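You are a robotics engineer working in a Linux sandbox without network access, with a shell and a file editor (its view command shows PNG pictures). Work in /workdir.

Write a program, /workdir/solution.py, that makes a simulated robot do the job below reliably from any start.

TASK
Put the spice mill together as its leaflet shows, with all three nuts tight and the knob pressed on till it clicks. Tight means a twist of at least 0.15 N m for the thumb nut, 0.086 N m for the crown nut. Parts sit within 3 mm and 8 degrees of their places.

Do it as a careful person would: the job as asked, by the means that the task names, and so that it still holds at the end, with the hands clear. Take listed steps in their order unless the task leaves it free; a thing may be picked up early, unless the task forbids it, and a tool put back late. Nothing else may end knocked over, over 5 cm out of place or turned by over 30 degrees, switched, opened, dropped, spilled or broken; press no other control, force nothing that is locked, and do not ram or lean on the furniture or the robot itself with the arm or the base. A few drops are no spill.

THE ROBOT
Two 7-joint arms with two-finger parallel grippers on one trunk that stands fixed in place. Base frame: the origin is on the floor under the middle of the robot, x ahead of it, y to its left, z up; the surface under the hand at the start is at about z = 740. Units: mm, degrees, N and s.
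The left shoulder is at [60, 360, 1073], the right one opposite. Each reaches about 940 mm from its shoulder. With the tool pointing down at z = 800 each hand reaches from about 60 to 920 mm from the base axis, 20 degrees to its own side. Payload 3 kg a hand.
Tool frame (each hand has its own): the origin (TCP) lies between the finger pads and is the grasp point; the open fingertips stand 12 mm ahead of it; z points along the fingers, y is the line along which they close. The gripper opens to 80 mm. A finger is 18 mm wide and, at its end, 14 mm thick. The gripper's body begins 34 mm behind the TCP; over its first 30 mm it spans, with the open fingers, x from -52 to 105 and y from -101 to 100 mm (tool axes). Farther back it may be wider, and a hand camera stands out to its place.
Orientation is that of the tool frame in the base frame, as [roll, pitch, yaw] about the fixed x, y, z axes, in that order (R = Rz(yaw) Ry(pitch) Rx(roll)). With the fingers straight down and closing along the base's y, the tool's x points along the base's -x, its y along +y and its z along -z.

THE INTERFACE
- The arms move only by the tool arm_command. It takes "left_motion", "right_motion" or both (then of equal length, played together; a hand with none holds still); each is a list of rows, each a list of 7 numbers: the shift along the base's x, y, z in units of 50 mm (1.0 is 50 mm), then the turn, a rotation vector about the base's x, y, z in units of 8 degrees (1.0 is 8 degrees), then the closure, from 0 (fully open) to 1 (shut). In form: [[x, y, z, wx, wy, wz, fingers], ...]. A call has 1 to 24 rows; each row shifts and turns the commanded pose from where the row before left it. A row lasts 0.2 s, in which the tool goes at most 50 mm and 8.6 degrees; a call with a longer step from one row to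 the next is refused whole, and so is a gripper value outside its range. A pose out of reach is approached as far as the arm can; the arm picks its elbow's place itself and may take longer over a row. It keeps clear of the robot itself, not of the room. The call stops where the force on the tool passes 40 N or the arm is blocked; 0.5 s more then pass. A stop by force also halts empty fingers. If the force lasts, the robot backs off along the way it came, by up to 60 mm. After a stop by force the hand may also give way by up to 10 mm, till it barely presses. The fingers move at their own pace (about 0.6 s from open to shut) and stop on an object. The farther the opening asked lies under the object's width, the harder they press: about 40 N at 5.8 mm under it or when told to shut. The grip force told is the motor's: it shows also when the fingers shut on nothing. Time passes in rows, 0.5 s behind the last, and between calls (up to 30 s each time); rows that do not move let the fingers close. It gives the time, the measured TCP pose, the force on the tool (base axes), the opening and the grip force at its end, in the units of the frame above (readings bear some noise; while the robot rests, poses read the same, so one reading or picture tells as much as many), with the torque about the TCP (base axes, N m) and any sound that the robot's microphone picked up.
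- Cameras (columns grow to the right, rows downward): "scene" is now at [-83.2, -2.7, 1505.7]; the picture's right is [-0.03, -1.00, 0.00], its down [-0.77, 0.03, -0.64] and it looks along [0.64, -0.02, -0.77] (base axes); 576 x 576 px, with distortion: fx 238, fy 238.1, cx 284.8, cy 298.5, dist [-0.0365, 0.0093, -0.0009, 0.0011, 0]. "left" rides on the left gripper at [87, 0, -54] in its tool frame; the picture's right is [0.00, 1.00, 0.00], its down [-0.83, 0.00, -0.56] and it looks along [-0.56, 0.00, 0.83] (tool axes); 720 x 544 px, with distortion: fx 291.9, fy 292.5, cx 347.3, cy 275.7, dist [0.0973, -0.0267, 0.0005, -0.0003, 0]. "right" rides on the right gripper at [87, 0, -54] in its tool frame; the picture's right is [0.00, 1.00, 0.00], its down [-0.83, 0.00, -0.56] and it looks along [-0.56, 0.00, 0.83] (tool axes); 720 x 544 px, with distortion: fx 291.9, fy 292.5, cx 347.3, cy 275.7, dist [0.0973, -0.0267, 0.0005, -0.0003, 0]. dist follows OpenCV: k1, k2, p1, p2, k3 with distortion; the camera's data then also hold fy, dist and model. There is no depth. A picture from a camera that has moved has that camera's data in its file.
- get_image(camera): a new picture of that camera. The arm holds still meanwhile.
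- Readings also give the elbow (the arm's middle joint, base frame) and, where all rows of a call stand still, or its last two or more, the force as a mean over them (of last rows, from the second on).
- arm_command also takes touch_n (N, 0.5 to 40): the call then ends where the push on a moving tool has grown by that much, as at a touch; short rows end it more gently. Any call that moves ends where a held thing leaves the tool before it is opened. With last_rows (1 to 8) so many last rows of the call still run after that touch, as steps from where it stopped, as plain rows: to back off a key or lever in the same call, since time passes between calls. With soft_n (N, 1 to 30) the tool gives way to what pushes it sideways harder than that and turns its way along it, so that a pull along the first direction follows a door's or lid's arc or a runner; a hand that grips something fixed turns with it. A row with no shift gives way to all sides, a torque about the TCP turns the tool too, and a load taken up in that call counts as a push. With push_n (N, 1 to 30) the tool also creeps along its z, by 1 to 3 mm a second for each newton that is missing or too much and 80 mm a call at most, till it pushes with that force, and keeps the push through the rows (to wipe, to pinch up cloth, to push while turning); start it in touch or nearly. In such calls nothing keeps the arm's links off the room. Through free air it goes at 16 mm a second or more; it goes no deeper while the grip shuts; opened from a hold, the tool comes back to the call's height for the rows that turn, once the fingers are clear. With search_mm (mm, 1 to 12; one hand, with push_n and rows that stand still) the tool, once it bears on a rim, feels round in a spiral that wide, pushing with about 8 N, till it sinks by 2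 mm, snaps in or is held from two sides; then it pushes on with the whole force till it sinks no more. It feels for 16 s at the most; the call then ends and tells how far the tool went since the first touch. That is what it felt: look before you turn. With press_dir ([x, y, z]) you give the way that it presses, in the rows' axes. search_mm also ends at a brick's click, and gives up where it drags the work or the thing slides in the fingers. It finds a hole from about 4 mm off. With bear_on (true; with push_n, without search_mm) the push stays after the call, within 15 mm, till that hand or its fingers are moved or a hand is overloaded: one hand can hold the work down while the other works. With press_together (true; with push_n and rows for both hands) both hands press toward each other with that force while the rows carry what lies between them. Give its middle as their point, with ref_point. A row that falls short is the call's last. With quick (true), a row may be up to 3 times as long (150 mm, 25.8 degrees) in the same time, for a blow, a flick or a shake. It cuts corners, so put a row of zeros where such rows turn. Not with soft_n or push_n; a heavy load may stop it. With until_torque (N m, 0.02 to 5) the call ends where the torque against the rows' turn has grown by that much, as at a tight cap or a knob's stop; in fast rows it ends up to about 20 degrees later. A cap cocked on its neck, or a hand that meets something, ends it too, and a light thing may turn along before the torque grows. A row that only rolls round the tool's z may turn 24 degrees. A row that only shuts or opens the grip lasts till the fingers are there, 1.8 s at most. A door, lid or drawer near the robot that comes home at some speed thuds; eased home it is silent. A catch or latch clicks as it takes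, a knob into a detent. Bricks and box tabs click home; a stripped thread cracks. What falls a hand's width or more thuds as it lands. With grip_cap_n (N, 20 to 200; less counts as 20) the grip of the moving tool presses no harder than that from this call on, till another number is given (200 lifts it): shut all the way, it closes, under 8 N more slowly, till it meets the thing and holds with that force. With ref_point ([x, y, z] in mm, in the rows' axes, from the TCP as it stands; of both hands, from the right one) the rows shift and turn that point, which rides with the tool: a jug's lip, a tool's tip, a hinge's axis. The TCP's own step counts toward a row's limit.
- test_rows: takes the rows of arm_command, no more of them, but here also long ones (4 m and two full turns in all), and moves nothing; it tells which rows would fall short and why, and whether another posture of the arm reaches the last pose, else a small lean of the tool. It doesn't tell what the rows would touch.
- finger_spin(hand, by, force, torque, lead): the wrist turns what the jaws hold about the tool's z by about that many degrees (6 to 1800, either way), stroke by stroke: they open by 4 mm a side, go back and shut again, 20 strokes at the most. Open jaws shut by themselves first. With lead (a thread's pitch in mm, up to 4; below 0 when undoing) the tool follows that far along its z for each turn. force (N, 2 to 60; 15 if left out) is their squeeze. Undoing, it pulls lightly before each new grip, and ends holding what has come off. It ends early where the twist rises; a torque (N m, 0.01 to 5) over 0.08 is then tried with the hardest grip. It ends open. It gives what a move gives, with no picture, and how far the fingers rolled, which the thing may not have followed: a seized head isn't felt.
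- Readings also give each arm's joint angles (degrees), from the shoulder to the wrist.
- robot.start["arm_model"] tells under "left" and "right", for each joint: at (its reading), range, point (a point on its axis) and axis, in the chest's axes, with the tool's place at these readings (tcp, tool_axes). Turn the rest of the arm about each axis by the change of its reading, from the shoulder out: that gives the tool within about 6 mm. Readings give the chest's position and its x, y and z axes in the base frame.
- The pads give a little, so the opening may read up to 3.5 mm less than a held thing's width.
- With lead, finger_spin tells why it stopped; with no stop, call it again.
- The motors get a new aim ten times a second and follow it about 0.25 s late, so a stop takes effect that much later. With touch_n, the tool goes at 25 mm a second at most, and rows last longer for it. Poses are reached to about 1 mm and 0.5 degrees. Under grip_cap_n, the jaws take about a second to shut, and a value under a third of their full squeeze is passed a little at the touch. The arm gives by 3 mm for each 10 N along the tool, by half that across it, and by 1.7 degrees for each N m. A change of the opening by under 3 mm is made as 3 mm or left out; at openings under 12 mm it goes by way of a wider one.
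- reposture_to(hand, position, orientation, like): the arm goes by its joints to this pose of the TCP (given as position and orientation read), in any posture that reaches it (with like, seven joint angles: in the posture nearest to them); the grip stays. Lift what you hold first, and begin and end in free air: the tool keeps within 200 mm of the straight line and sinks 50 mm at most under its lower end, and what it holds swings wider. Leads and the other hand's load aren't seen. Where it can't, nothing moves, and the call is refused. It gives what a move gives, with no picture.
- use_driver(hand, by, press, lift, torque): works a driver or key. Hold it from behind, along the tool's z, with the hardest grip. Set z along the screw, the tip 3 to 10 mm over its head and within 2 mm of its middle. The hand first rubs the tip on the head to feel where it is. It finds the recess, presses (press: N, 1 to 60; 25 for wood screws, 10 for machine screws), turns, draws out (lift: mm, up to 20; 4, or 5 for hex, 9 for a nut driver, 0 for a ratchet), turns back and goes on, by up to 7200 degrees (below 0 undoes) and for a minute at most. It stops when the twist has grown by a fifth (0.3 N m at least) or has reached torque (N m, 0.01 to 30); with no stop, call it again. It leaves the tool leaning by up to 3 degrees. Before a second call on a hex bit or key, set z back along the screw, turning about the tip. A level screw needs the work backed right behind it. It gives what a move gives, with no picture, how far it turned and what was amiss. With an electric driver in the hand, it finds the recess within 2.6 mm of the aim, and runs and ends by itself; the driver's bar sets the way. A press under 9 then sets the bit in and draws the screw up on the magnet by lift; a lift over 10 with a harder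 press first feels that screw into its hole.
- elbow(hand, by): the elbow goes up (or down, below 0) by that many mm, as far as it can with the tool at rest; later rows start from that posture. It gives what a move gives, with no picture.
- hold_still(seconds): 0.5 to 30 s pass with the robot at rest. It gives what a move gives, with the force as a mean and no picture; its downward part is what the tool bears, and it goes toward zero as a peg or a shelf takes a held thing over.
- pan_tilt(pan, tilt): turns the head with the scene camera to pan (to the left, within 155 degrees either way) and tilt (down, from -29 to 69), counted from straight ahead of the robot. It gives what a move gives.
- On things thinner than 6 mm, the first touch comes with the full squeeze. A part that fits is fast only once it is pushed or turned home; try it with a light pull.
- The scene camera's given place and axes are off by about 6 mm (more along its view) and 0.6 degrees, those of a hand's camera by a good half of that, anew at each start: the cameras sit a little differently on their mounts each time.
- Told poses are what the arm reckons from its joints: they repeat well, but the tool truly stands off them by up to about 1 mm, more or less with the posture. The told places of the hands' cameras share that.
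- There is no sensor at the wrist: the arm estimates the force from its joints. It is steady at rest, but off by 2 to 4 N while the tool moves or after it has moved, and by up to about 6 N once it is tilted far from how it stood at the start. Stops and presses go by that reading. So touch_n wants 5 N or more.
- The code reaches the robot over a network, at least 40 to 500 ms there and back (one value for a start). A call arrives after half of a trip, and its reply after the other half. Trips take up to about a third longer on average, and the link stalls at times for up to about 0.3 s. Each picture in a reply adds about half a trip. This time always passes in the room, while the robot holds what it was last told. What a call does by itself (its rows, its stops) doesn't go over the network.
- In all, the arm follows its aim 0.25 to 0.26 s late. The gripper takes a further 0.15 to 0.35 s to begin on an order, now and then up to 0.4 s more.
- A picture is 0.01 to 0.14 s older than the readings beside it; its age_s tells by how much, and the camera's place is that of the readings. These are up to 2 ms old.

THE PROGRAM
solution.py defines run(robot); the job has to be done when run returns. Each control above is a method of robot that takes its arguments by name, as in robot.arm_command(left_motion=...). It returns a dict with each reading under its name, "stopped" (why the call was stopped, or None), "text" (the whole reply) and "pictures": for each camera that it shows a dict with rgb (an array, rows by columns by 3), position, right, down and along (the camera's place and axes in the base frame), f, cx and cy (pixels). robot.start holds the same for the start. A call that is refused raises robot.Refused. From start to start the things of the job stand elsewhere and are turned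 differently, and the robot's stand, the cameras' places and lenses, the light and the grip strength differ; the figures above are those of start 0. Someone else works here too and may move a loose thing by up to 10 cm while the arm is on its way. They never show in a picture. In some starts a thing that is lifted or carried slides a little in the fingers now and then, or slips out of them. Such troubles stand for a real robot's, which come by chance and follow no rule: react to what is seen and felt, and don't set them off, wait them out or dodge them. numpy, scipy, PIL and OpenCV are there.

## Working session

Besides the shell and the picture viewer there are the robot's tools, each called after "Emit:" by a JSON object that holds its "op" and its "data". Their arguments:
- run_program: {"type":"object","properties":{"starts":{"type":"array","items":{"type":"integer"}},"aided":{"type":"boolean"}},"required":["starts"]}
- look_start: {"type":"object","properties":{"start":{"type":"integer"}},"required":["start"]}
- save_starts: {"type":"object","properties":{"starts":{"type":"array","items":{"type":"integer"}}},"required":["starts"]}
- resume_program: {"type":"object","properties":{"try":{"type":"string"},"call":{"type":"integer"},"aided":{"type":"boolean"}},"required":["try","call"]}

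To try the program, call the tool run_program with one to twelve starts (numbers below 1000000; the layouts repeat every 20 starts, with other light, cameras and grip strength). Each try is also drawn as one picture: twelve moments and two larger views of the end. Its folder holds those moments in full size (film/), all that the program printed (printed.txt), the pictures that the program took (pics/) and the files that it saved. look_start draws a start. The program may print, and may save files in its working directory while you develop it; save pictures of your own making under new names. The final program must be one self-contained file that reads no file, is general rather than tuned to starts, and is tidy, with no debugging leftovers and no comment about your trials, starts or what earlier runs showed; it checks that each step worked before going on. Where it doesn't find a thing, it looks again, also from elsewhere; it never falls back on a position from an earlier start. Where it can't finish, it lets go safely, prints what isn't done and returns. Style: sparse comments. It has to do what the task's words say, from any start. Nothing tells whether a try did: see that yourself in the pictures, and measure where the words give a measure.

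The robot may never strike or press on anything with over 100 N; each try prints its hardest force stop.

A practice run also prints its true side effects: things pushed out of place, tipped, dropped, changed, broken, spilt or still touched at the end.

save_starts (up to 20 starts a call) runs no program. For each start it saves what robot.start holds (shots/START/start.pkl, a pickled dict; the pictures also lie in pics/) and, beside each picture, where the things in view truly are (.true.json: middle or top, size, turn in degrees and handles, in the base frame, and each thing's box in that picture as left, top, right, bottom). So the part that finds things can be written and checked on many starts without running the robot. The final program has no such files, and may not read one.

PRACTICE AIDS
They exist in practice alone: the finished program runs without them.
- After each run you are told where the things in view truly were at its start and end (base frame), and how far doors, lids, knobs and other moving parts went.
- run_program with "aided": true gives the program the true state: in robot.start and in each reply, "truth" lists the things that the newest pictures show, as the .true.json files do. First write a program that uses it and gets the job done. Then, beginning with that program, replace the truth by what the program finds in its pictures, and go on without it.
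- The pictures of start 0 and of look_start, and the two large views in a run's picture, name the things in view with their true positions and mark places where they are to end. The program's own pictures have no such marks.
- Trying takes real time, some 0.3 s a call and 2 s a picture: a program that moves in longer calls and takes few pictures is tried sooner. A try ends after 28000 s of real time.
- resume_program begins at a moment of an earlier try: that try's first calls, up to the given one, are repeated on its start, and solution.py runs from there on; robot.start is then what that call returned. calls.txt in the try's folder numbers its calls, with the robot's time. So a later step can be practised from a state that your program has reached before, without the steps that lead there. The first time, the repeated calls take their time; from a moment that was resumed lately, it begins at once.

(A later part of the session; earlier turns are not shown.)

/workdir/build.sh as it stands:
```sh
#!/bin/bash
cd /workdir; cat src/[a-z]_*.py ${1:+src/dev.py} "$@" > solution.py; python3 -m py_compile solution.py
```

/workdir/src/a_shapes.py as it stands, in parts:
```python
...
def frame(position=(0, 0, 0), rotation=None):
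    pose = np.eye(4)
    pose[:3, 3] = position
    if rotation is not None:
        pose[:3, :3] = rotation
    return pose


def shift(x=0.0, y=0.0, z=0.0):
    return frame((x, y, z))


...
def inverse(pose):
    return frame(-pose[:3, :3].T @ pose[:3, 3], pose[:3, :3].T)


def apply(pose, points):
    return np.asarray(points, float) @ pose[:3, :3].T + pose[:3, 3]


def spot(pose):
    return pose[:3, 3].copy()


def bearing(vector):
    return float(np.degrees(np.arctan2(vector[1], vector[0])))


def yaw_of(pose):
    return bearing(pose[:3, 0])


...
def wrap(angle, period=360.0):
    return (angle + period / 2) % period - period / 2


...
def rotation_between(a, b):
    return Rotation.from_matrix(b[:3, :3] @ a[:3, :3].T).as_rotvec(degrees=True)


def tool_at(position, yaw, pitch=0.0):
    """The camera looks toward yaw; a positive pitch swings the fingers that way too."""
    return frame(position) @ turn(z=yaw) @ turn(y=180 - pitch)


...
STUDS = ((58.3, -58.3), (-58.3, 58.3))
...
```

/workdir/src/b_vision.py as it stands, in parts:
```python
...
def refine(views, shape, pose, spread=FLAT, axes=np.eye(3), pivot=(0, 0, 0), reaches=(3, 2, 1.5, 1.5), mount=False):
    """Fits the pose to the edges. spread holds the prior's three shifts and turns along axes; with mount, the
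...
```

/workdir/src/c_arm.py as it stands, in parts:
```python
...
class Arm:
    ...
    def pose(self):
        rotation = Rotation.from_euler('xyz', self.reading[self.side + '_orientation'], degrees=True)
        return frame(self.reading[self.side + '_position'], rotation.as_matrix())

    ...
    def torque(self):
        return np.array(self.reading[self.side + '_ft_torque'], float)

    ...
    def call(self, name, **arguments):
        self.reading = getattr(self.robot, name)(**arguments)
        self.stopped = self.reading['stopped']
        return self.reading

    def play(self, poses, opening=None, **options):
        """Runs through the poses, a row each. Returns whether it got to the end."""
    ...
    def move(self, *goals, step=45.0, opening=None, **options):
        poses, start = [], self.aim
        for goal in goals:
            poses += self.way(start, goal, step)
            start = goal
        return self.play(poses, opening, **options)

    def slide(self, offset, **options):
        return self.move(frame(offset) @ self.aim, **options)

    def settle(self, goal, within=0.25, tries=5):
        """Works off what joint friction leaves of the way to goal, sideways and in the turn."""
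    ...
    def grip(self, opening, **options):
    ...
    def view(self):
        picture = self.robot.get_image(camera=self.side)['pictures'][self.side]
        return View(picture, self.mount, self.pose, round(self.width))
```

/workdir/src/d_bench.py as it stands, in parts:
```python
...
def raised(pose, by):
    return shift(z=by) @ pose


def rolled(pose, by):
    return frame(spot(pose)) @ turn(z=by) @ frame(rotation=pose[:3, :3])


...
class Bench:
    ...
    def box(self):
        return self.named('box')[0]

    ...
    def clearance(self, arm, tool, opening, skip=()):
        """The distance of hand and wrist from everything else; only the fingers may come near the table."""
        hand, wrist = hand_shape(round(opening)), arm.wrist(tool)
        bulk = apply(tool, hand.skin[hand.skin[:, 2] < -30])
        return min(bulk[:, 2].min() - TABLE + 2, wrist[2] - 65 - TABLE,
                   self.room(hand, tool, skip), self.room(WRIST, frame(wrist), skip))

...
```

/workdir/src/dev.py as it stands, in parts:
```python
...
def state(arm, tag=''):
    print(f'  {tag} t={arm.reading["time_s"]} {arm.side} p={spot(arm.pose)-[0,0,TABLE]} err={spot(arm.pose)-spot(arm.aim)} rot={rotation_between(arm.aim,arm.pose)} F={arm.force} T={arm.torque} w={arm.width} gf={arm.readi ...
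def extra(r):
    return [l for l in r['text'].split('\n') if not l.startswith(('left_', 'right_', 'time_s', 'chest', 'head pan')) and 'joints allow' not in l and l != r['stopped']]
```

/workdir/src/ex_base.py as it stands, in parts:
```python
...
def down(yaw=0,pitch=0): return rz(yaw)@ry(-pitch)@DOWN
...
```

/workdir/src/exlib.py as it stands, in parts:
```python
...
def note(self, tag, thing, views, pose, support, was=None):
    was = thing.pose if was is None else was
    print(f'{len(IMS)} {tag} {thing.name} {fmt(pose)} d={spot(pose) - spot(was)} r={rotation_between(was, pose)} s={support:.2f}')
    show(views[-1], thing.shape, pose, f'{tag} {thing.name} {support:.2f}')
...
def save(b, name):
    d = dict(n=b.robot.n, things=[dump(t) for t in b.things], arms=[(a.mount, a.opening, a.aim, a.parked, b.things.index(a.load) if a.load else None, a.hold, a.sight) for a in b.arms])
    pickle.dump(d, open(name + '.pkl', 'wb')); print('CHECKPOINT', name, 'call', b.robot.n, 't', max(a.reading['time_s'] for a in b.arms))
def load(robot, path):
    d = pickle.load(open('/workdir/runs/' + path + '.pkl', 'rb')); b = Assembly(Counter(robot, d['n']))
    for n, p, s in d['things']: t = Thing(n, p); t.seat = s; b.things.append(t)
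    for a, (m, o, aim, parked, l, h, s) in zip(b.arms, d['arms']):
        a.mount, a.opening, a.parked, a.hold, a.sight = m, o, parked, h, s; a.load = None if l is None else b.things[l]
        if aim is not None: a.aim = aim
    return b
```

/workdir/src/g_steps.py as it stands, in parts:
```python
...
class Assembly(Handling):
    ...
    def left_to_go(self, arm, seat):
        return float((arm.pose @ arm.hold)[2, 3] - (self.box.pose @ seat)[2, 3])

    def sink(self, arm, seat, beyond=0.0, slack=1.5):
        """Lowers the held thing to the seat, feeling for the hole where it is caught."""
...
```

Emit:
{"op": "resume_program", "data": {"try": "012_start1", "call": 226}}

```text
start 1: the program ran to its end; ended at 359 s after 32 calls; force stops 0; side effects: sm spindle is still touched; picture: runs/013_start1/film.png
truly, at the start (base frame, mm): spice mill box middle [659.0, 31.0, 788.0], turned -90.0 degrees; mill drawer middle [722.0, -292.0, 760.0], turned 179.0 degrees; mill spindle middle [516.0, 177.0, 798.0], turned -80.0 degrees; cone burr middle [418.0, 260.0, 750.0], turned -86.0 degrees; ring burr middle [688.0, 185.0, 748.0], turned -155.0 degrees; brass spacer middle [472.0, -27.0, 750.0], turned -97.0 degrees; mill hopper middle [698.0, 337.0, 761.0], turned -98.0 degrees; nylon washer middle [744.0, -98.0, 742.0], turned 147.0 degrees; copper collar middle [427.0, -102.0, 744.0], turned -162.0 degrees; mill crank middle [559.0, -123.0, 750.0], turned -176.0 degrees; thumb nut middle [538.0, -68.0, 747.0], turned 145.0 degrees; thumb nut middle [686.0, -113.0, 747.0], turned 161.0 degrees; crown nut middle [643.0, -163.0, 749.0], turned 8.0 degrees; crank knob middle [623.0, -283.0, 753.0], turned 119.0 degrees; spindle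 block middle [516.0, 177.0, 751.0], turned -80.0 degrees; spice mill leaflet middle [909.0, 40.0, 873.0], turned -90.0 degrees
truly, at the end (base frame, mm): spice mill box middle [660.0, 31.0, 788.0], turned -92.0 degrees; mill drawer middle [626.0, 33.0, 770.0], turned -92.0 degrees; mill spindle middle [661.0, 30.0, 840.0], turned -84.0 degrees; cone burr middle [661.0, 31.0, 817.0], turned -87.0 degrees; ring burr middle [660.0, 31.0, 818.0], turned -92.0 degrees; brass spacer middle [662.0, 30.0, 837.0], turned -132.0 degrees; mill hopper middle [661.0, 31.0, 839.0], turned -92.0 degrees; nylon washer middle [744.0, -98.0, 742.0], turned 147.0 degrees; copper collar middle [427.0, -102.0, 744.0], turned -162.0 degrees; mill crank middle [559.0, -123.0, 750.0], turned -176.0 degrees; thumb nut middle [601.0, -25.0, 835.0], turned 32.0 degrees; thumb nut middle [686.0, -113.0, 747.0], turned 161.0 degrees; crown nut middle [643.0, -163.0, 749.0], turned 8.0 degrees; crank knob middle [623.0, -283.0, 753.0], turned 119.0 degrees; spindle block middle [516.0, 177.0, 751.0], turned -80.0 degrees; spice mill leaflet middle [909.0, 40.0, 873.0], turned -90.0 degrees
0 found thumb nut [536.60 -68.52 0.09 yaw 145.00 tilt 0.00] d=[-1.4  -0.52  0.09] r=[ 0. -0. -0.] s=0.88
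1 held thumb nut [535.70 -67.78 0.55 yaw 145.00 tilt 0.90] d=[-0.11  0.45  0.46] r=[ 0.85 -0.3   0.  ] s=0.57
2 box box [657.92 31.49 -0.67 yaw -89.71 tilt 0.00] d=[ 0.13 -0.57 -0.17] r=[-0.   -0.    0.13] s=0.75
3 carried thumb nut [600.04 -26.55 183.12 yaw 105.20 tilt 0.50] d=[-0.07 -0.12 -0.17] r=[-0.21  0.33 -0.  ] s=0.56
tool yaw in box -240.19056957586315 wrist 1.6178248741962875 [14.0, 33.2, 18.8, 107.5, -15.6, 42.1, 11.6]
  touch 0.5 t=340.1 right p=[600.8 -26.4 112.1] err=[0. 0. 0.] rot=[0. 0. 0.] F=[-1.4  0.2 -2.5] T=[ 0.14 -0.1   0.01] w=22.6 gf=30.2 stop=stopped in row 1 (right hand): the force on the tool changed by as much as was asked; the commanded pose now lies on the row's line, as far along as the tool got []
CHECKPOINT nut call 254 t 340.1
  spin 0.5 t=346.6 right p=[600.1 -27.  112.1] err=[-0.7 -0.6  0. ] rot=[  0.21  -0.42 -59.9 ] F=[-1.3 -2.  -0.1] T=[ 0.3  -0.02  0.03] w=35.9 gf=0.0 stop=None ['fingers rolled: 60.0', 'strokes: 1']
[26.9, 31.7, 5.0, 108.2, -4.2, 40.3, 64.2]
  spin 1.3 t=358.8 right p=[599.1 -24.3 112.9] err=[-1.7  2.1  0.8] rot=[  0.48  -0.98 -66.1 ] F=[ 0.3  0.1 -1.2] T=[0.09 0.25 0.07] w=35.5 gf=0.0 stop=the twist at the wrist rose to the torque asked for ['fingers rolled: 2.0', 'strokes: 2', 'stopped: the twist at the wrist rose to the torque asked for']
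[28.6, 31.4, 3.5, 108.6, -3.6, 39.6, 70.3]
```

View /workdir/runs/013_start1/sheet.png

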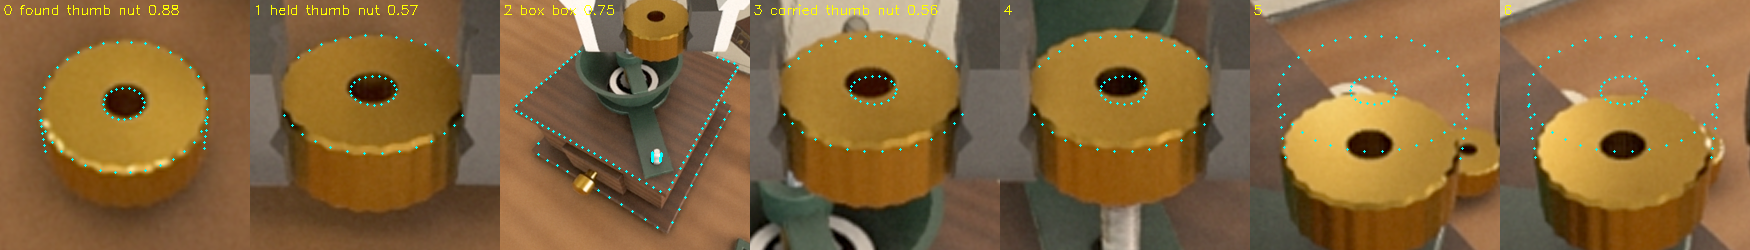

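```bash
cd /workdir && ls runs/013_start1/pics && tail -7 runs/013_start1/calls.txt && python3 - <<'E'
import cv2,glob,numpy as np
f=sorted(glob.glob('runs/013_start1/pics/*.png'))[-3:]
cv2.imwrite('pics/a.png',np.hstack([cv2.resize(cv2.imread(x)[0:330,190:510],None,fx=1.8,fy=1.8,interpolation=cv2.INTER_CUBIC) for x in f]))
E
```

```text
267_left.json
267_left.png
270_right.json
270_right.png
273_right.json
273_right.png
283_right.json
283_right.png
286_right.json
286_right.png
289_right.json
289_right.png
297_right.json
297_right.png
299_right.json
299_right.png
302_right.json
302_right.png
252 338.9 s arm_command
253 340.1 s arm_command
254 340.2 s get_image
255 346.6 s finger_spin
256 346.7 s get_image
257 358.8 s finger_spin
258 358.9 s get_image
```

View /workdir/pics/a.png

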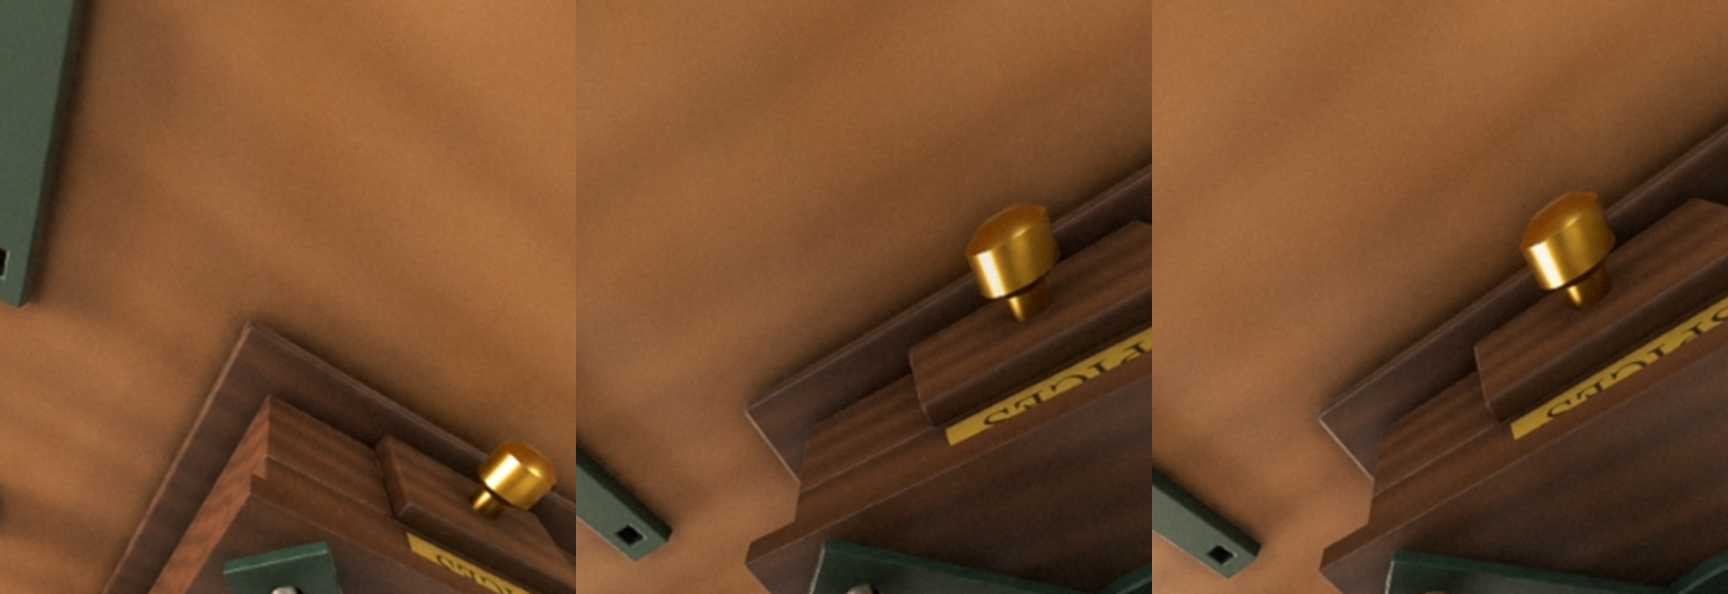

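```bash
cd /workdir
cat > src/ex8.py <<'E'
def run(robot):
    b = load(robot, '013_start1/nut')
    arm = b.arms[1]; nut = arm.load
    seat = shift(*STUDS[0], 88)
    arm.slide([0, 0, 2]); arm.move(rolled(arm.aim, 72)); state(arm, 'rolled')
    goal = frame([*apply(b.box.pose, (*STUDS[0], 0))[:2] - spot(arm.pose @ arm.hold)[:2], 0]) @ arm.pose
    arm.settle(goal)
    b.sink(arm, seat, 1.0)
    save(b, 'nut')
    def yaw(): return wrap(bearing((inverse(b.box.pose) @ arm.pose)[:3, 1]) - 90 - 135)
    print('yaw', yaw())
    for by in (400, 1800, 1800):
        r = arm.call('finger_spin', hand=arm.side, by=by, lead=1.0, torque=0.25); state(arm, 'spin %.1f' % b.left_to_go(arm, seat)); print('yaw', yaw(), arm.reading['right_joint angles'])
        arm.aim = arm.pose; arm.opening = arm.width; stopped = arm.stopped
        arm.move(rolled(arm.aim, 57 - yaw()))
        v = [arm.view()]; nut.pose = arm.pose @ arm.hold
        p, s = refine(v, nut.shape, nut.pose, (.3, .3, 5, .01, .01, .01), reaches=(8, 5, 3, 2, 1.5)); b.note('nut', nut, v, p, s)
        if stopped: break
    save(b, 'spun')
E
./build.sh src/exlib.py src/ex8.py
```

```text
(no output)
```

Emit:
{"op": "resume_program", "data": {"try": "013_start1", "call": 254}}

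```text
start 1: the program ran to its end; ended at 421 s after 11 calls; force stops 0; side effects: none; picture: runs/014_start1/film.png
truly, at the start (base frame, mm): spice mill box middle [659.0, 31.0, 788.0], turned -90.0 degrees; mill drawer middle [722.0, -292.0, 760.0], turned 179.0 degrees; mill spindle middle [516.0, 177.0, 798.0], turned -80.0 degrees; cone burr middle [418.0, 260.0, 750.0], turned -86.0 degrees; ring burr middle [688.0, 185.0, 748.0], turned -155.0 degrees; brass spacer middle [472.0, -27.0, 750.0], turned -97.0 degrees; mill hopper middle [698.0, 337.0, 761.0], turned -98.0 degrees; nylon washer middle [744.0, -98.0, 742.0], turned 147.0 degrees; copper collar middle [427.0, -102.0, 744.0], turned -162.0 degrees; mill crank middle [559.0, -123.0, 750.0], turned -176.0 degrees; thumb nut middle [538.0, -68.0, 747.0], turned 145.0 degrees; thumb nut middle [686.0, -113.0, 747.0], turned 161.0 degrees; crown nut middle [643.0, -163.0, 749.0], turned 8.0 degrees; crank knob middle [623.0, -283.0, 753.0], turned 119.0 degrees; spindle block middle [516.0, 177.0, 751.0], turned -80.0 degrees; spice mill leaflet middle [909.0, 40.0, 873.0], turned -90.0 degrees
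truly, at the end (base frame, mm): spice mill box middle [672.0, 39.0, 788.0], turned -113.0 degrees; mill drawer middle [640.0, 53.0, 770.0], turned -113.0 degrees; mill spindle middle [673.0, 38.0, 840.0], turned -107.0 degrees; cone burr middle [672.0, 39.0, 817.0], turned -109.0 degrees; ring burr middle [672.0, 38.0, 818.0], turned -113.0 degrees; brass spacer middle [672.0, 38.0, 837.0], turned -155.0 degrees; mill hopper middle [673.0, 38.0, 839.0], turned -113.0 degrees; nylon washer middle [744.0, -98.0, 742.0], turned 147.0 degrees; copper collar middle [427.0, -102.0, 744.0], turned -162.0 degrees; mill crank middle [559.0, -123.0, 750.0], turned -176.0 degrees; thumb nut middle [596.0, 8.0, 834.0], turned -82.0 degrees; thumb nut middle [685.0, -116.0, 747.0], turned 162.0 degrees; crown nut middle [643.0, -163.0, 749.0], turned 8.0 degrees; crank knob middle [623.0, -283.0, 753.0], turned 119.0 degrees; spindle block middle [516.0, 177.0, 751.0], turned -80.0 degrees; spice mill leaflet middle [909.0, 40.0, 873.0], turned -90.0 degrees
  rolled t=343.6 right p=[600.3 -26.9 113.6] err=[-0.5 -0.5 -0.5] rot=[ 0.29  0.06 -0.4 ] F=[-0.8 -0.7 -2. ] T=[ 0.25  0.12 -0.04] w=22.6 gf=30.3 stop=None []
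  sink 0.4 t=350.2 right p=[600.1 -27.4 104. ] err=[0. 0. 0.] rot=[0. 0. 0.] F=[-0.7 -0.3  0. ] T=[ 0.   -0.06  0.07] w=22.6 gf=30.2 stop=stopped in row 1 (right hand): the force on the tool changed by as much as was asked; the commanded pose now lies on the row's line, as far along as the tool got []
CHECKPOINT nut call 262 t 350.2
yaw 56.50839599784854
  spin 10.3 t=417.7 right p=[600.3 -26.3 113.9] err=[0.2 1.1 9.9] rot=[-0.35  0.49 92.2 ] F=[ 0.2 -2.6 -1.9] T=[ 0.35  0.   -0.12] w=0.0 gf=0.1 stop=the grip shut on nothing ['fingers rolled: 248.0', 'strokes: 5', 'stopped: the grip shut on nothing']
yaw 148.70942391990366 [-5.7, 40.4, 41.0, 106.1, -35.6, 47.4, -140.2]
0 nut thumb nut [600.69 -27.11 96.99 yaw 177.30 tilt 0.58] d=[0. 0. 0.] r=[0. 0. 0.] s=0.00
CHECKPOINT spun call 265 t 420.8
```

```bash
cd /workdir
cat > src/ex8.py <<'E'
def run(robot):
    b = load(robot, '014_start1/nut')
    arm = b.arms[1]; nut = arm.load
    seat = shift(*STUDS[0], 81.4)
    print([(r, round(b.clearance(arm, rolled(raised(arm.aim, -6), r), 31, [nut]), 1)) for r in range(20, -140, -10)])
    start = arm.aim
    for k in range(26):
        z = -0.33 * k
        arm.play([rolled(raised(start, z - .33 * s), -115 * s) for s in np.arange(1, 7) / 6], until_torque=0.3)
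        print(k, 'turned', round(rotation_between(start, arm.pose)[2], 1), 'z', round(b.left_to_go(arm, seat), 1), arm.force, arm.torque, arm.width, arm.stopped, extra(arm.reading))
        stopped = arm.stopped
        back = rotation_between(start, arm.aim)[2]
        poses = [arm.aim] * 2 + [rolled(raised(start, z - .33), back * s) for s in np.arange(4, -1, -1) / 5]
        arm.play(poses, 31)
        if k % 6 == 0 or stopped:
            v = [arm.view()]; nut.pose = arm.pose @ arm.hold
            p, s = refine(v, nut.shape, nut.pose, (.3, .3, 5, .01, .01, .01), reaches=(8, 5, 3, 2, 1.5)); b.note('nut', nut, v, p, s)
        if stopped: break
        arm.play([arm.aim] * 2, 0)
    save(b, 'spun')
E
./build.sh src/exlib.py src/ex8.py
```

```text
(no output)
```

Emit:
{"op": "resume_program", "data": {"try": "014_start1", "call": 262}}

```text
start 1: the program ran to its end; ended at 508 s after 83 calls; force stops 0; side effects: none; picture: runs/015_start1/film.png
truly, at the start (base frame, mm): spice mill box middle [659.0, 31.0, 788.0], turned -90.0 degrees; mill drawer middle [722.0, -292.0, 760.0], turned 179.0 degrees; mill spindle middle [516.0, 177.0, 798.0], turned -80.0 degrees; cone burr middle [418.0, 260.0, 750.0], turned -86.0 degrees; ring burr middle [688.0, 185.0, 748.0], turned -155.0 degrees; brass spacer middle [472.0, -27.0, 750.0], turned -97.0 degrees; mill hopper middle [698.0, 337.0, 761.0], turned -98.0 degrees; nylon washer middle [744.0, -98.0, 742.0], turned 147.0 degrees; copper collar middle [427.0, -102.0, 744.0], turned -162.0 degrees; mill crank middle [559.0, -123.0, 750.0], turned -176.0 degrees; thumb nut middle [538.0, -68.0, 747.0], turned 145.0 degrees; thumb nut middle [686.0, -113.0, 747.0], turned 161.0 degrees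; crown nut middle [643.0, -163.0, 749.0], turned 8.0 degrees; crank knob middle [623.0, -283.0, 753.0], turned 119.0 degrees; spindle block middle [516.0, 177.0, 751.0], turned -80.0 degrees; spice mill leaflet middle [909.0, 40.0, 873.0], turned -90.0 degrees
truly, at the end (base frame, mm): spice mill box middle [673.0, 66.0, 788.0], turned -101.0 degrees; mill drawer middle [638.0, 73.0, 770.0], turned -101.0 degrees; mill spindle middle [673.0, 66.0, 840.0], turned -91.0 degrees; ring burr middle [672.0, 65.0, 818.0], turned -101.0 degrees; brass spacer middle [673.0, 66.0, 837.0], turned -139.0 degrees; mill hopper middle [674.0, 67.0, 839.0], turned -102.0 degrees; nylon washer middle [744.0, -98.0, 742.0], turned 147.0 degrees; copper collar middle [427.0, -102.0, 744.0], turned -162.0 degrees; mill crank middle [559.0, -123.0, 750.0], turned -176.0 degrees; thumb nut middle [605.0, 21.0, 829.0], turned -24.0 degrees; thumb nut middle [686.0, -113.0, 747.0], turned 161.0 degrees; crown nut middle [643.0, -163.0, 749.0], turned 8.0 degrees; crank knob middle [623.0, -283.0, 753.0], turned 119.0 degrees; spindle block middle [516.0, 177.0, 751.0], turned -80.0 degrees; spice mill leaflet middle [909.0, 40.0, 873.0], turned -90.0 degrees; orange dot key middle [620.0, -415.0, 749.0], turned -90.0 degrees
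.2), (-100, 5.2), (-110, 2.2), (-120, 1.5), (-130, -2.2)]
0 turned -115.0 z 6.7 [-2.   0.1 -2. ] [ 0.25 -0.11  0.05] 22.6 None []
0 nut thumb nut [599.98 -27.69 88.19 yaw 177.50 tilt 0.50] d=[-0.53 -0.07  1.09] r=[-0. -0. -0.] s=0.69
1 turned -115.3 z 5.9 [-3.5  1.  -1. ] [ 0.03  0.07 -0.01] 24.1 None []
2 turned -114.8 z 5.5 [-3.  -0.5 -1.7] [ 0.31 -0.08 -0.08] 22.6 None []
3 turned -115.0 z 4.6 [-4.1  0.7 -2.8] [ 0.03  0.02 -0.12] 24.1 None []
4 turned -115.0 z 4.3 [-3.9  1.7 -0.6] [ 0.07 -0.05 -0.08] 22.6 None []
5 turned -115.0 z 3.6 [-2.5 -0.2 -1. ] [0.1  0.25 0.  ] 24.1 None []
6 turned -115.1 z 3.0 [-6.2 -2.9 -0.3] [ 0.19  0.04 -0.09] 22.6 None []
1 nut thumb nut [599.74 -26.91 85.90 yaw 177.50 tilt 0.22] d=[-0.42 -0.06  2.41] r=[-0. -0. -0.] s=0.67
7 turned -115.2 z 2.6 [-1.3  0.7 -0.1] [ 0.   -0.14 -0.06] 24.1 None []
8 turned -115.3 z 2.1 [-6.6 -1.2 -0.4] [ 0.06 -0.11 -0.07] 22.6 None []
9 turned -115.2 z 1.1 [-0.2  0.6 -2.4] [ 0.11  0.11 -0.07] 24.1 None []
10 turned -115.3 z 0.5 [-3.8 -1.  -0.9] [ 0.19  0.12 -0.1 ] 22.8 None []
11 turned -115.2 z -0.4 [-5.1 -0.1 -0.1] [ 0.15 -0.1   0.  ] 24.3 None []
12 turned -115.3 z -0.1 [-5.2 -2.3  2.7] [ 0.21 -0.15 -0.02] 22.8 None []
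2 nut thumb nut [599.87 -27.41 78.15 yaw 177.20 tilt 0.28] d=[-0.1  -0.04 -1.84] r=[ 0. -0.  0.] s=0.32
13 turned -115.5 z -1.2 [-3.9 -0.3 -0.2] [-0.01 -0.01 -0.17] 24.3 None []
14 turned -115.5 z -1.6 [-2.8 -1.6 -0.5] [ 0.18  0.22 -0.02] 22.8 None []
15 turned -115.1 z -3.0 [-6.1 -0.5 -0.5] [ 0.14 -0.2  -0.08] 24.3 None []
16 turned -115.3 z -2.8 [-1.2  1.  -2.4] [-0.05 -0.07  0.05] 22.8 None []
17 turned -115.3 z -3.0 [-4.7 -1.5  2.5] [ 0.09 -0.14 -0.05] 24.3 None []
18 turned -114.8 z -5.0 [-7.3 -1.3  0.3] [-0.09  0.09  0.06] 0.0 None []
3 nut thumb nut [600.38 -27.38 76.17 yaw 176.90 tilt 0.14] d=[ 0.22  0.03 -0.01] r=[ 0.  0. -0.] s=0.12
19 turned -115.5 z -4.2 [-1.9 -1.8 -1.2] [ 0.21 -0.02 -0.06] 0.0 None []
20 turned -115.5 z -5.5 [ 1.3 -1.9 -0.4] [ 0.28  0.19 -0.11] 0.0 None []
21 turned -115.5 z -6.4 [-1.1 -0.6 -0.2] [ 0.1  -0.16 -0.06] 0.0 None []
22 turned -115.5 z -7.1 [-0.6  0.4 -1.6] [-0.04 -0.02 -0.11] 0.0 None []
23 turned -115.9 z -7.6 [-1.   0.2 -2.7] [ 0.09 -0.15 -0.06] 0.0 None []
24 turned -115.7 z -8.5 [-0.6 -0.8 -1.1] [ 0.21 -0.09 -0.11] 0.0 None []
4 nut thumb nut [600.05 -26.22 73.51 yaw 177.00 tilt 0.10] d=[0.02 0.01 0.72] r=[-0. -0. -0.] s=0.11
25 turned -115.6 z -8.1 [-1.4  0.1 -0.7] [ 0.08 -0.04 -0.07] 0.0 None []
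CHECKPOINT spun call 345 t 508.3
```

```bash
cd /workdir; head -12 runs/015_start1/printed.txt
```

```text
[(20, -5.8), (10, 1.3), (0, 1.9), (-10, 5.2), (-20, 5.2), (-30, 5.2), (-40, 5.5), (-50, 6.1), (-60, 6.4), (-70, 5.5), (-80, 5.2), (-90, 5.2), (-100, 5.2), (-110, 2.2), (-120, 1.5), (-130, -2.2)]
0 turned -115.0 z 6.7 [-2.   0.1 -2. ] [ 0.25 -0.11  0.05] 22.6 None []
0 nut thumb nut [599.98 -27.69 88.19 yaw 177.50 tilt 0.50] d=[-0.53 -0.07  1.09] r=[-0. -0. -0.] s=0.69
1 turned -115.3 z 5.9 [-3.5  1.  -1. ] [ 0.03  0.07 -0.01] 24.1 None []
2 turned -114.8 z 5.5 [-3.  -0.5 -1.7] [ 0.31 -0.08 -0.08] 22.6 None []
3 turned -115.0 z 4.6 [-4.1  0.7 -2.8] [ 0.03  0.02 -0.12] 24.1 None []
4 turned -115.0 z 4.3 [-3.9  1.7 -0.6] [ 0.07 -0.05 -0.08] 22.6 None []
5 turned -115.0 z 3.6 [-2.5 -0.2 -1. ] [0.1  0.25 0.  ] 24.1 None []
6 turned -115.1 z 3.0 [-6.2 -2.9 -0.3] [ 0.19  0.04 -0.09] 22.6 None []
1 nut thumb nut [599.74 -26.91 85.90 yaw 177.50 tilt 0.22] d=[-0.42 -0.06  2.41] r=[-0. -0. -0.] s=0.67
7 turned -115.2 z 2.6 [-1.3  0.7 -0.1] [ 0.   -0.14 -0.06] 24.1 None []
8 turned -115.3 z 2.1 [-6.6 -1.2 -0.4] [ 0.06 -0.11 -0.07] 22.6 None []
```

View /workdir/runs/015_start1/film.png

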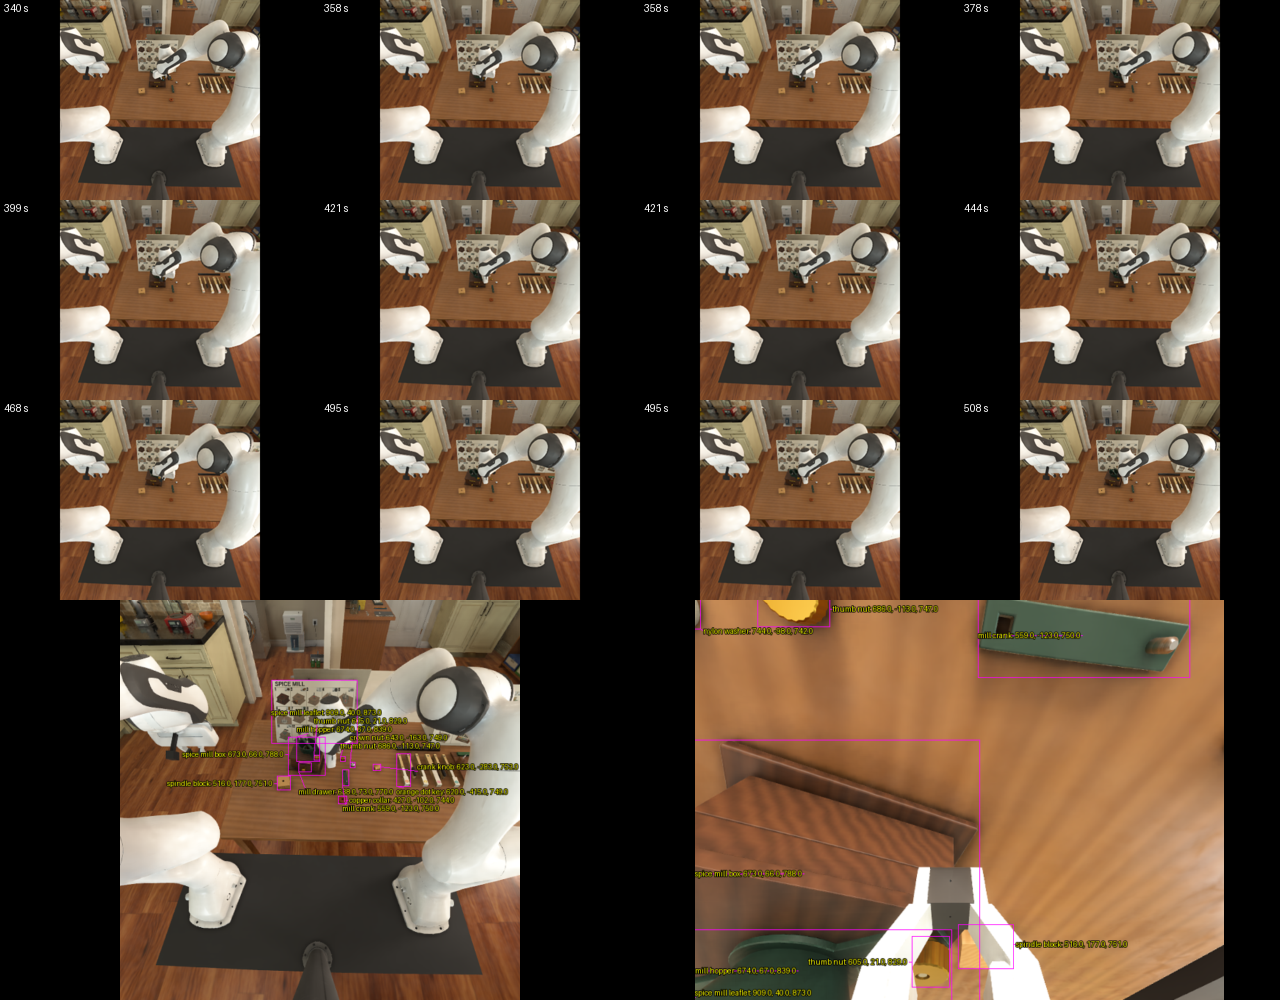

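```bash
cd /workdir && sed -n '312,326p' runs/015_start1/calls.txt; ls runs/015_start1/film runs/015_start1/pics; python3 - <<'E'
import cv2,glob,numpy as np
f=sorted(glob.glob('runs/015_start1/pics/*.png'))[-5:-1]
cv2.imwrite('pics/a.png',np.hstack([cv2.resize(cv2.imread(x)[::-1,::-1][:440,100:620],None,fx=.9,fy=.9) for x in f]))
E
```

```text
312 444.0 s arm_command
313 445.5 s arm_command
314 447.3 s arm_command
315 449.7 s arm_command
316 451.2 s arm_command
317 453.5 s arm_command
318 456.9 s arm_command
319 458.2 s arm_command
320 461.3 s arm_command
321 464.7 s arm_command
322 464.9 s get_image
323 466.4 s arm_command
324 468.3 s arm_command
325 470.9 s arm_command
326 472.5 s arm_command
runs/015_start1/film:
00_340s.png
01_358s.png
02_358s.png
03_378s.png
04_399s.png
05_421s.png
06_421s.png
07_444s.png
08_468s.png
09_495s.png
10_495s.png
11_508s.png

runs/015_start1/pics:
312_right.json
312_right.png
333_right.json
333_right.png
354_right.json
354_right.png
374_right.json
374_right.png
395_right.json
395_right.png
```

View /workdir/pics/a.png

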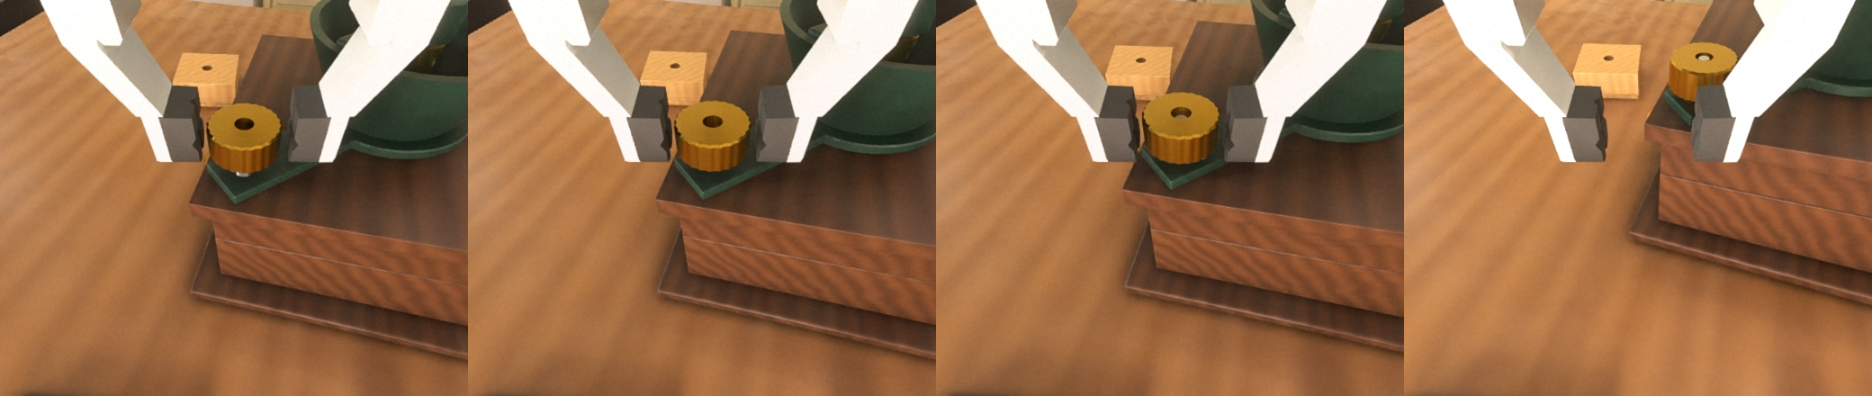

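```bash
cd /workdir
cat > src/ex8.py <<'E'
def run(robot):
    b = load(robot, '014_start1/nut')
    arm = b.arms[1]; nut = arm.load
    axis = spot(arm.pose); mid = yaw_of(b.box.pose) + 135
    def tool(z, yaw): return tool_at([axis[0], axis[1], b.box.pose[2, 3] + z + 12 + 7], mid + yaw)
    def yaw(): return wrap(bearing(arm.pose[:3, 1]) - 90 - mid)
    z = 88.0
    def regrip(**o):
        arm.aim = arm.pose; y = yaw()
        rows = arm.rows(arm.aim, [arm.aim] + [tool(z, y + (50 - y) * s) for s in np.arange(1, 6) / 5] + [tool(z, 50)] * 2)
        for r in rows[:-1]: r[6] = 1 - 30 / 80
        rows[-1][6] = 1
        arm.call('arm_command', right_motion=rows, **o); arm.aim = tool(z, 50); arm.opening = 0
    for k in range(30):
        regrip(grip_cap_n=20); t0 = arm.torque; e0 = spot(arm.pose) - spot(arm.aim)
        arm.play([tool(z - .28 * s, 50 - 100 * s) for s in np.arange(1, 7) / 6], until_torque=0.2)
        z -= (50 - yaw()) / 360
        print(k, 'yaw', round(yaw(), 1), 'z', round(z, 1), e0, spot(arm.pose) - spot(tool(z, 0)), arm.force, t0[2], arm.torque[2], arm.width, arm.reading['right_grip_force'], (arm.stopped or '')[:60], extra(arm.reading))
        if k == 19: save(b, 'near')
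        if arm.stopped and z < 82.5: break
    for cap in (20, 200, 200):
        regrip(grip_cap_n=cap); state(arm, 'regrip')
        for i in range(5):
            arm.play([rolled(arm.aim, -3)]); print('   ', round(yaw(), 1), arm.torque[2], arm.width, extra(arm.reading))
    arm.grip(32); v = [arm.view()]; nut.pose = b.box.pose @ shift(*STUDS[0], 81.4)
    p, s = refine(v, nut.shape, nut.pose, (.3, .3, 5, .01, .01, .01), reaches=(8, 5, 3, 2, 1.5)); b.note('nut', nut, v, p, s)
    nut.seat = shift(*STUDS[0], 81.4); arm.load = None; arm.slide([0, 0, 80])
    save(b, 'spun')
E
./build.sh src/exlib.py src/ex8.py
```

```text
(no output)
```

Emit:
{"op": "resume_program", "data": {"try": "014_start1", "call": 262}}

```text
start 1: the program crashed; ended at 361 s after 5 calls; force stops 0; side effects: sm nut0 is still touched; picture: runs/016_start1/film.png
truly, at the start (base frame, mm): spice mill box middle [659.0, 31.0, 788.0], turned -90.0 degrees; mill drawer middle [722.0, -292.0, 760.0], turned 179.0 degrees; mill spindle middle [516.0, 177.0, 798.0], turned -80.0 degrees; cone burr middle [418.0, 260.0, 750.0], turned -86.0 degrees; ring burr middle [688.0, 185.0, 748.0], turned -155.0 degrees; brass spacer middle [472.0, -27.0, 750.0], turned -97.0 degrees; mill hopper middle [698.0, 337.0, 761.0], turned -98.0 degrees; nylon washer middle [744.0, -98.0, 742.0], turned 147.0 degrees; copper collar middle [427.0, -102.0, 744.0], turned -162.0 degrees; mill crank middle [559.0, -123.0, 750.0], turned -176.0 degrees; thumb nut middle [538.0, -68.0, 747.0], turned 145.0 degrees; thumb nut middle [686.0, -113.0, 747.0], turned 161.0 degrees; crown nut middle [643.0, -163.0, 749.0], turned 8.0 degrees; crank knob middle [623.0, -283.0, 753.0], turned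 119.0 degrees; spindle block middle [516.0, 177.0, 751.0], turned -80.0 degrees; spice mill leaflet middle [909.0, 40.0, 873.0], turned -90.0 degrees
truly, at the end (base frame, mm): spice mill box middle [658.0, 32.0, 788.0], turned -90.0 degrees; mill drawer middle [624.0, 32.0, 770.0], turned -90.0 degrees; mill spindle middle [658.0, 32.0, 840.0], turned -81.0 degrees; ring burr middle [658.0, 31.0, 818.0], turned -90.0 degrees; brass spacer middle [659.0, 32.0, 837.0], turned -128.0 degrees; mill hopper middle [658.0, 33.0, 839.0], turned -90.0 degrees; copper collar middle [427.0, -102.0, 744.0], turned -162.0 degrees; mill crank middle [559.0, -123.0, 750.0], turned -176.0 degrees; thumb nut middle [600.0, -27.0, 834.0], turned -27.0 degrees; thumb nut middle [686.0, -113.0, 747.0], turned 161.0 degrees; crown nut middle [643.0, -163.0, 749.0], turned 8.0 degrees; crank knob middle [623.0, -283.0, 753.0], turned 119.0 degrees; spindle block middle [516.0, 177.0, 751.0], turned -80.0 degrees; spice mill leaflet middle [909.0, 40.0, 873.0], turned -90.0 degrees; orange dot key middle [620.0, -415.0, 749.0], turned -90.0 degrees; sharp key middle [645.0, -462.0, 754.0], turned -90.0 degrees
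0 yaw -49.9 z 87.7 [-0.3   1.2   0.07] [-0.2   1.3  -0.05] [-0.5 -0.8 -0.2] 0.0 -0.11 22.8 16.0  []
1 yaw -50.0 z 87.4 [ 0.1  -0.8   0.65] [-1.9   1.2   0.43] [-5.   2.9  0.8] -0.11 -0.06 22.8 17.2  []
Traceback (most recent call last):
  File "solution.py", line 953, in run
    regrip(grip_cap_n=20); t0 = arm.torque; e0 = spot(arm.pose) - spot(arm.aim)
    ~~~~~~^^^^^^^^^^^^^^^
  File "solution.py", line 951, in regrip
    arm.call('arm_command', right_motion=rows, **o); arm.aim = tool(z, 50); arm.opening = 0
    ~~~~~~~~^^^^^^^^^^^^^^^^^^^^^^^^^^^^^^^^^^^^^^^
  File "solution.py", line 502, in call
    self.reading = getattr(self.robot, name)(**arguments)
                   ~~~~~~~~~~~~~~~~~~~~~~~~~^^^^^^^^^^^^^
  File "solution.py", line 926, in g
    self.n += 1; return f(**a)
                        ~^^^^^
Refused: row 2 steps farther than a row can; nothing moved
```

```bash
cd /workdir; head -26 runs/016_start1/printed.txt
```

```text
0 yaw -49.9 z 87.7 [-0.3   1.2   0.07] [-0.2   1.3  -0.05] [-0.5 -0.8 -0.2] 0.0 -0.11 22.8 16.0  []
1 yaw -50.0 z 87.4 [ 0.1  -0.8   0.65] [-1.9   1.2   0.43] [-5.   2.9  0.8] -0.11 -0.06 22.8 17.2  []
Traceback (most recent call last):
  File "solution.py", line 953, in run
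    regrip(grip_cap_n=20); t0 = arm.torque; e0 = spot(arm.pose) - spot(arm.aim)
    ~~~~~~^^^^^^^^^^^^^^^
  File "solution.py", line 951, in regrip
    arm.call('arm_command', right_motion=rows, **o); arm.aim = tool(z, 50); arm.opening = 0
    ~~~~~~~~^^^^^^^^^^^^^^^^^^^^^^^^^^^^^^^^^^^^^^^
  File "solution.py", line 502, in call
    self.reading = getattr(self.robot, name)(**arguments)
                   ~~~~~~~~~~~~~~~~~~~~~~~~~^^^^^^^^^^^^^
  File "solution.py", line 926, in g
    self.n += 1; return f(**a)
                        ~^^^^^
Refused: row 2 steps farther than a row can; nothing moved
```

```bash
cd /workdir && python3 - <<'E'
p='src/ex8.py'; s=open(p).read()
a=s.index("    def regrip"); b=s.index("        z -= (50")
s=s[:a]+'''    def regrip(**o):
        y = yaw(); first = frame(0.4 * (spot(tool(z, 0)) - spot(arm.pose))) @ arm.aim
        poses = [first, first] + [rolled(first, (50 - y) * s) for s in np.arange(1, 6) / 5]; poses.append(poses[-1])
        rows = arm.rows(arm.aim, poses)
        for r in rows[:-1]: r[6] = 1 - 30 / 80
        rows[-1][6] = 1
        arm.call('arm_command', right_motion=rows, **o); arm.aim = poses[-1]; arm.opening = 0
    arm.grip(30); arm.move(tool(z, 50)); arm.settle(tool(z, 50))
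    for k in range(30):
        regrip(grip_cap_n=20); t0 = arm.torque; e0 = spot(arm.pose) - spot(tool(z, 0))
        arm.play([rolled(raised(arm.aim, -.28 * s), -100 * s) for s in np.arange(1, 7) / 6], until_torque=0.2)
'''+s[b:]
s=s.replace("arm.force, t0[2]","spot(arm.aim) - spot(tool(z, 0)), arm.force, t0[2]")
open(p,'w').write(s)
E
./build.sh src/exlib.py src/ex8.py
```

```text
(no output)
```

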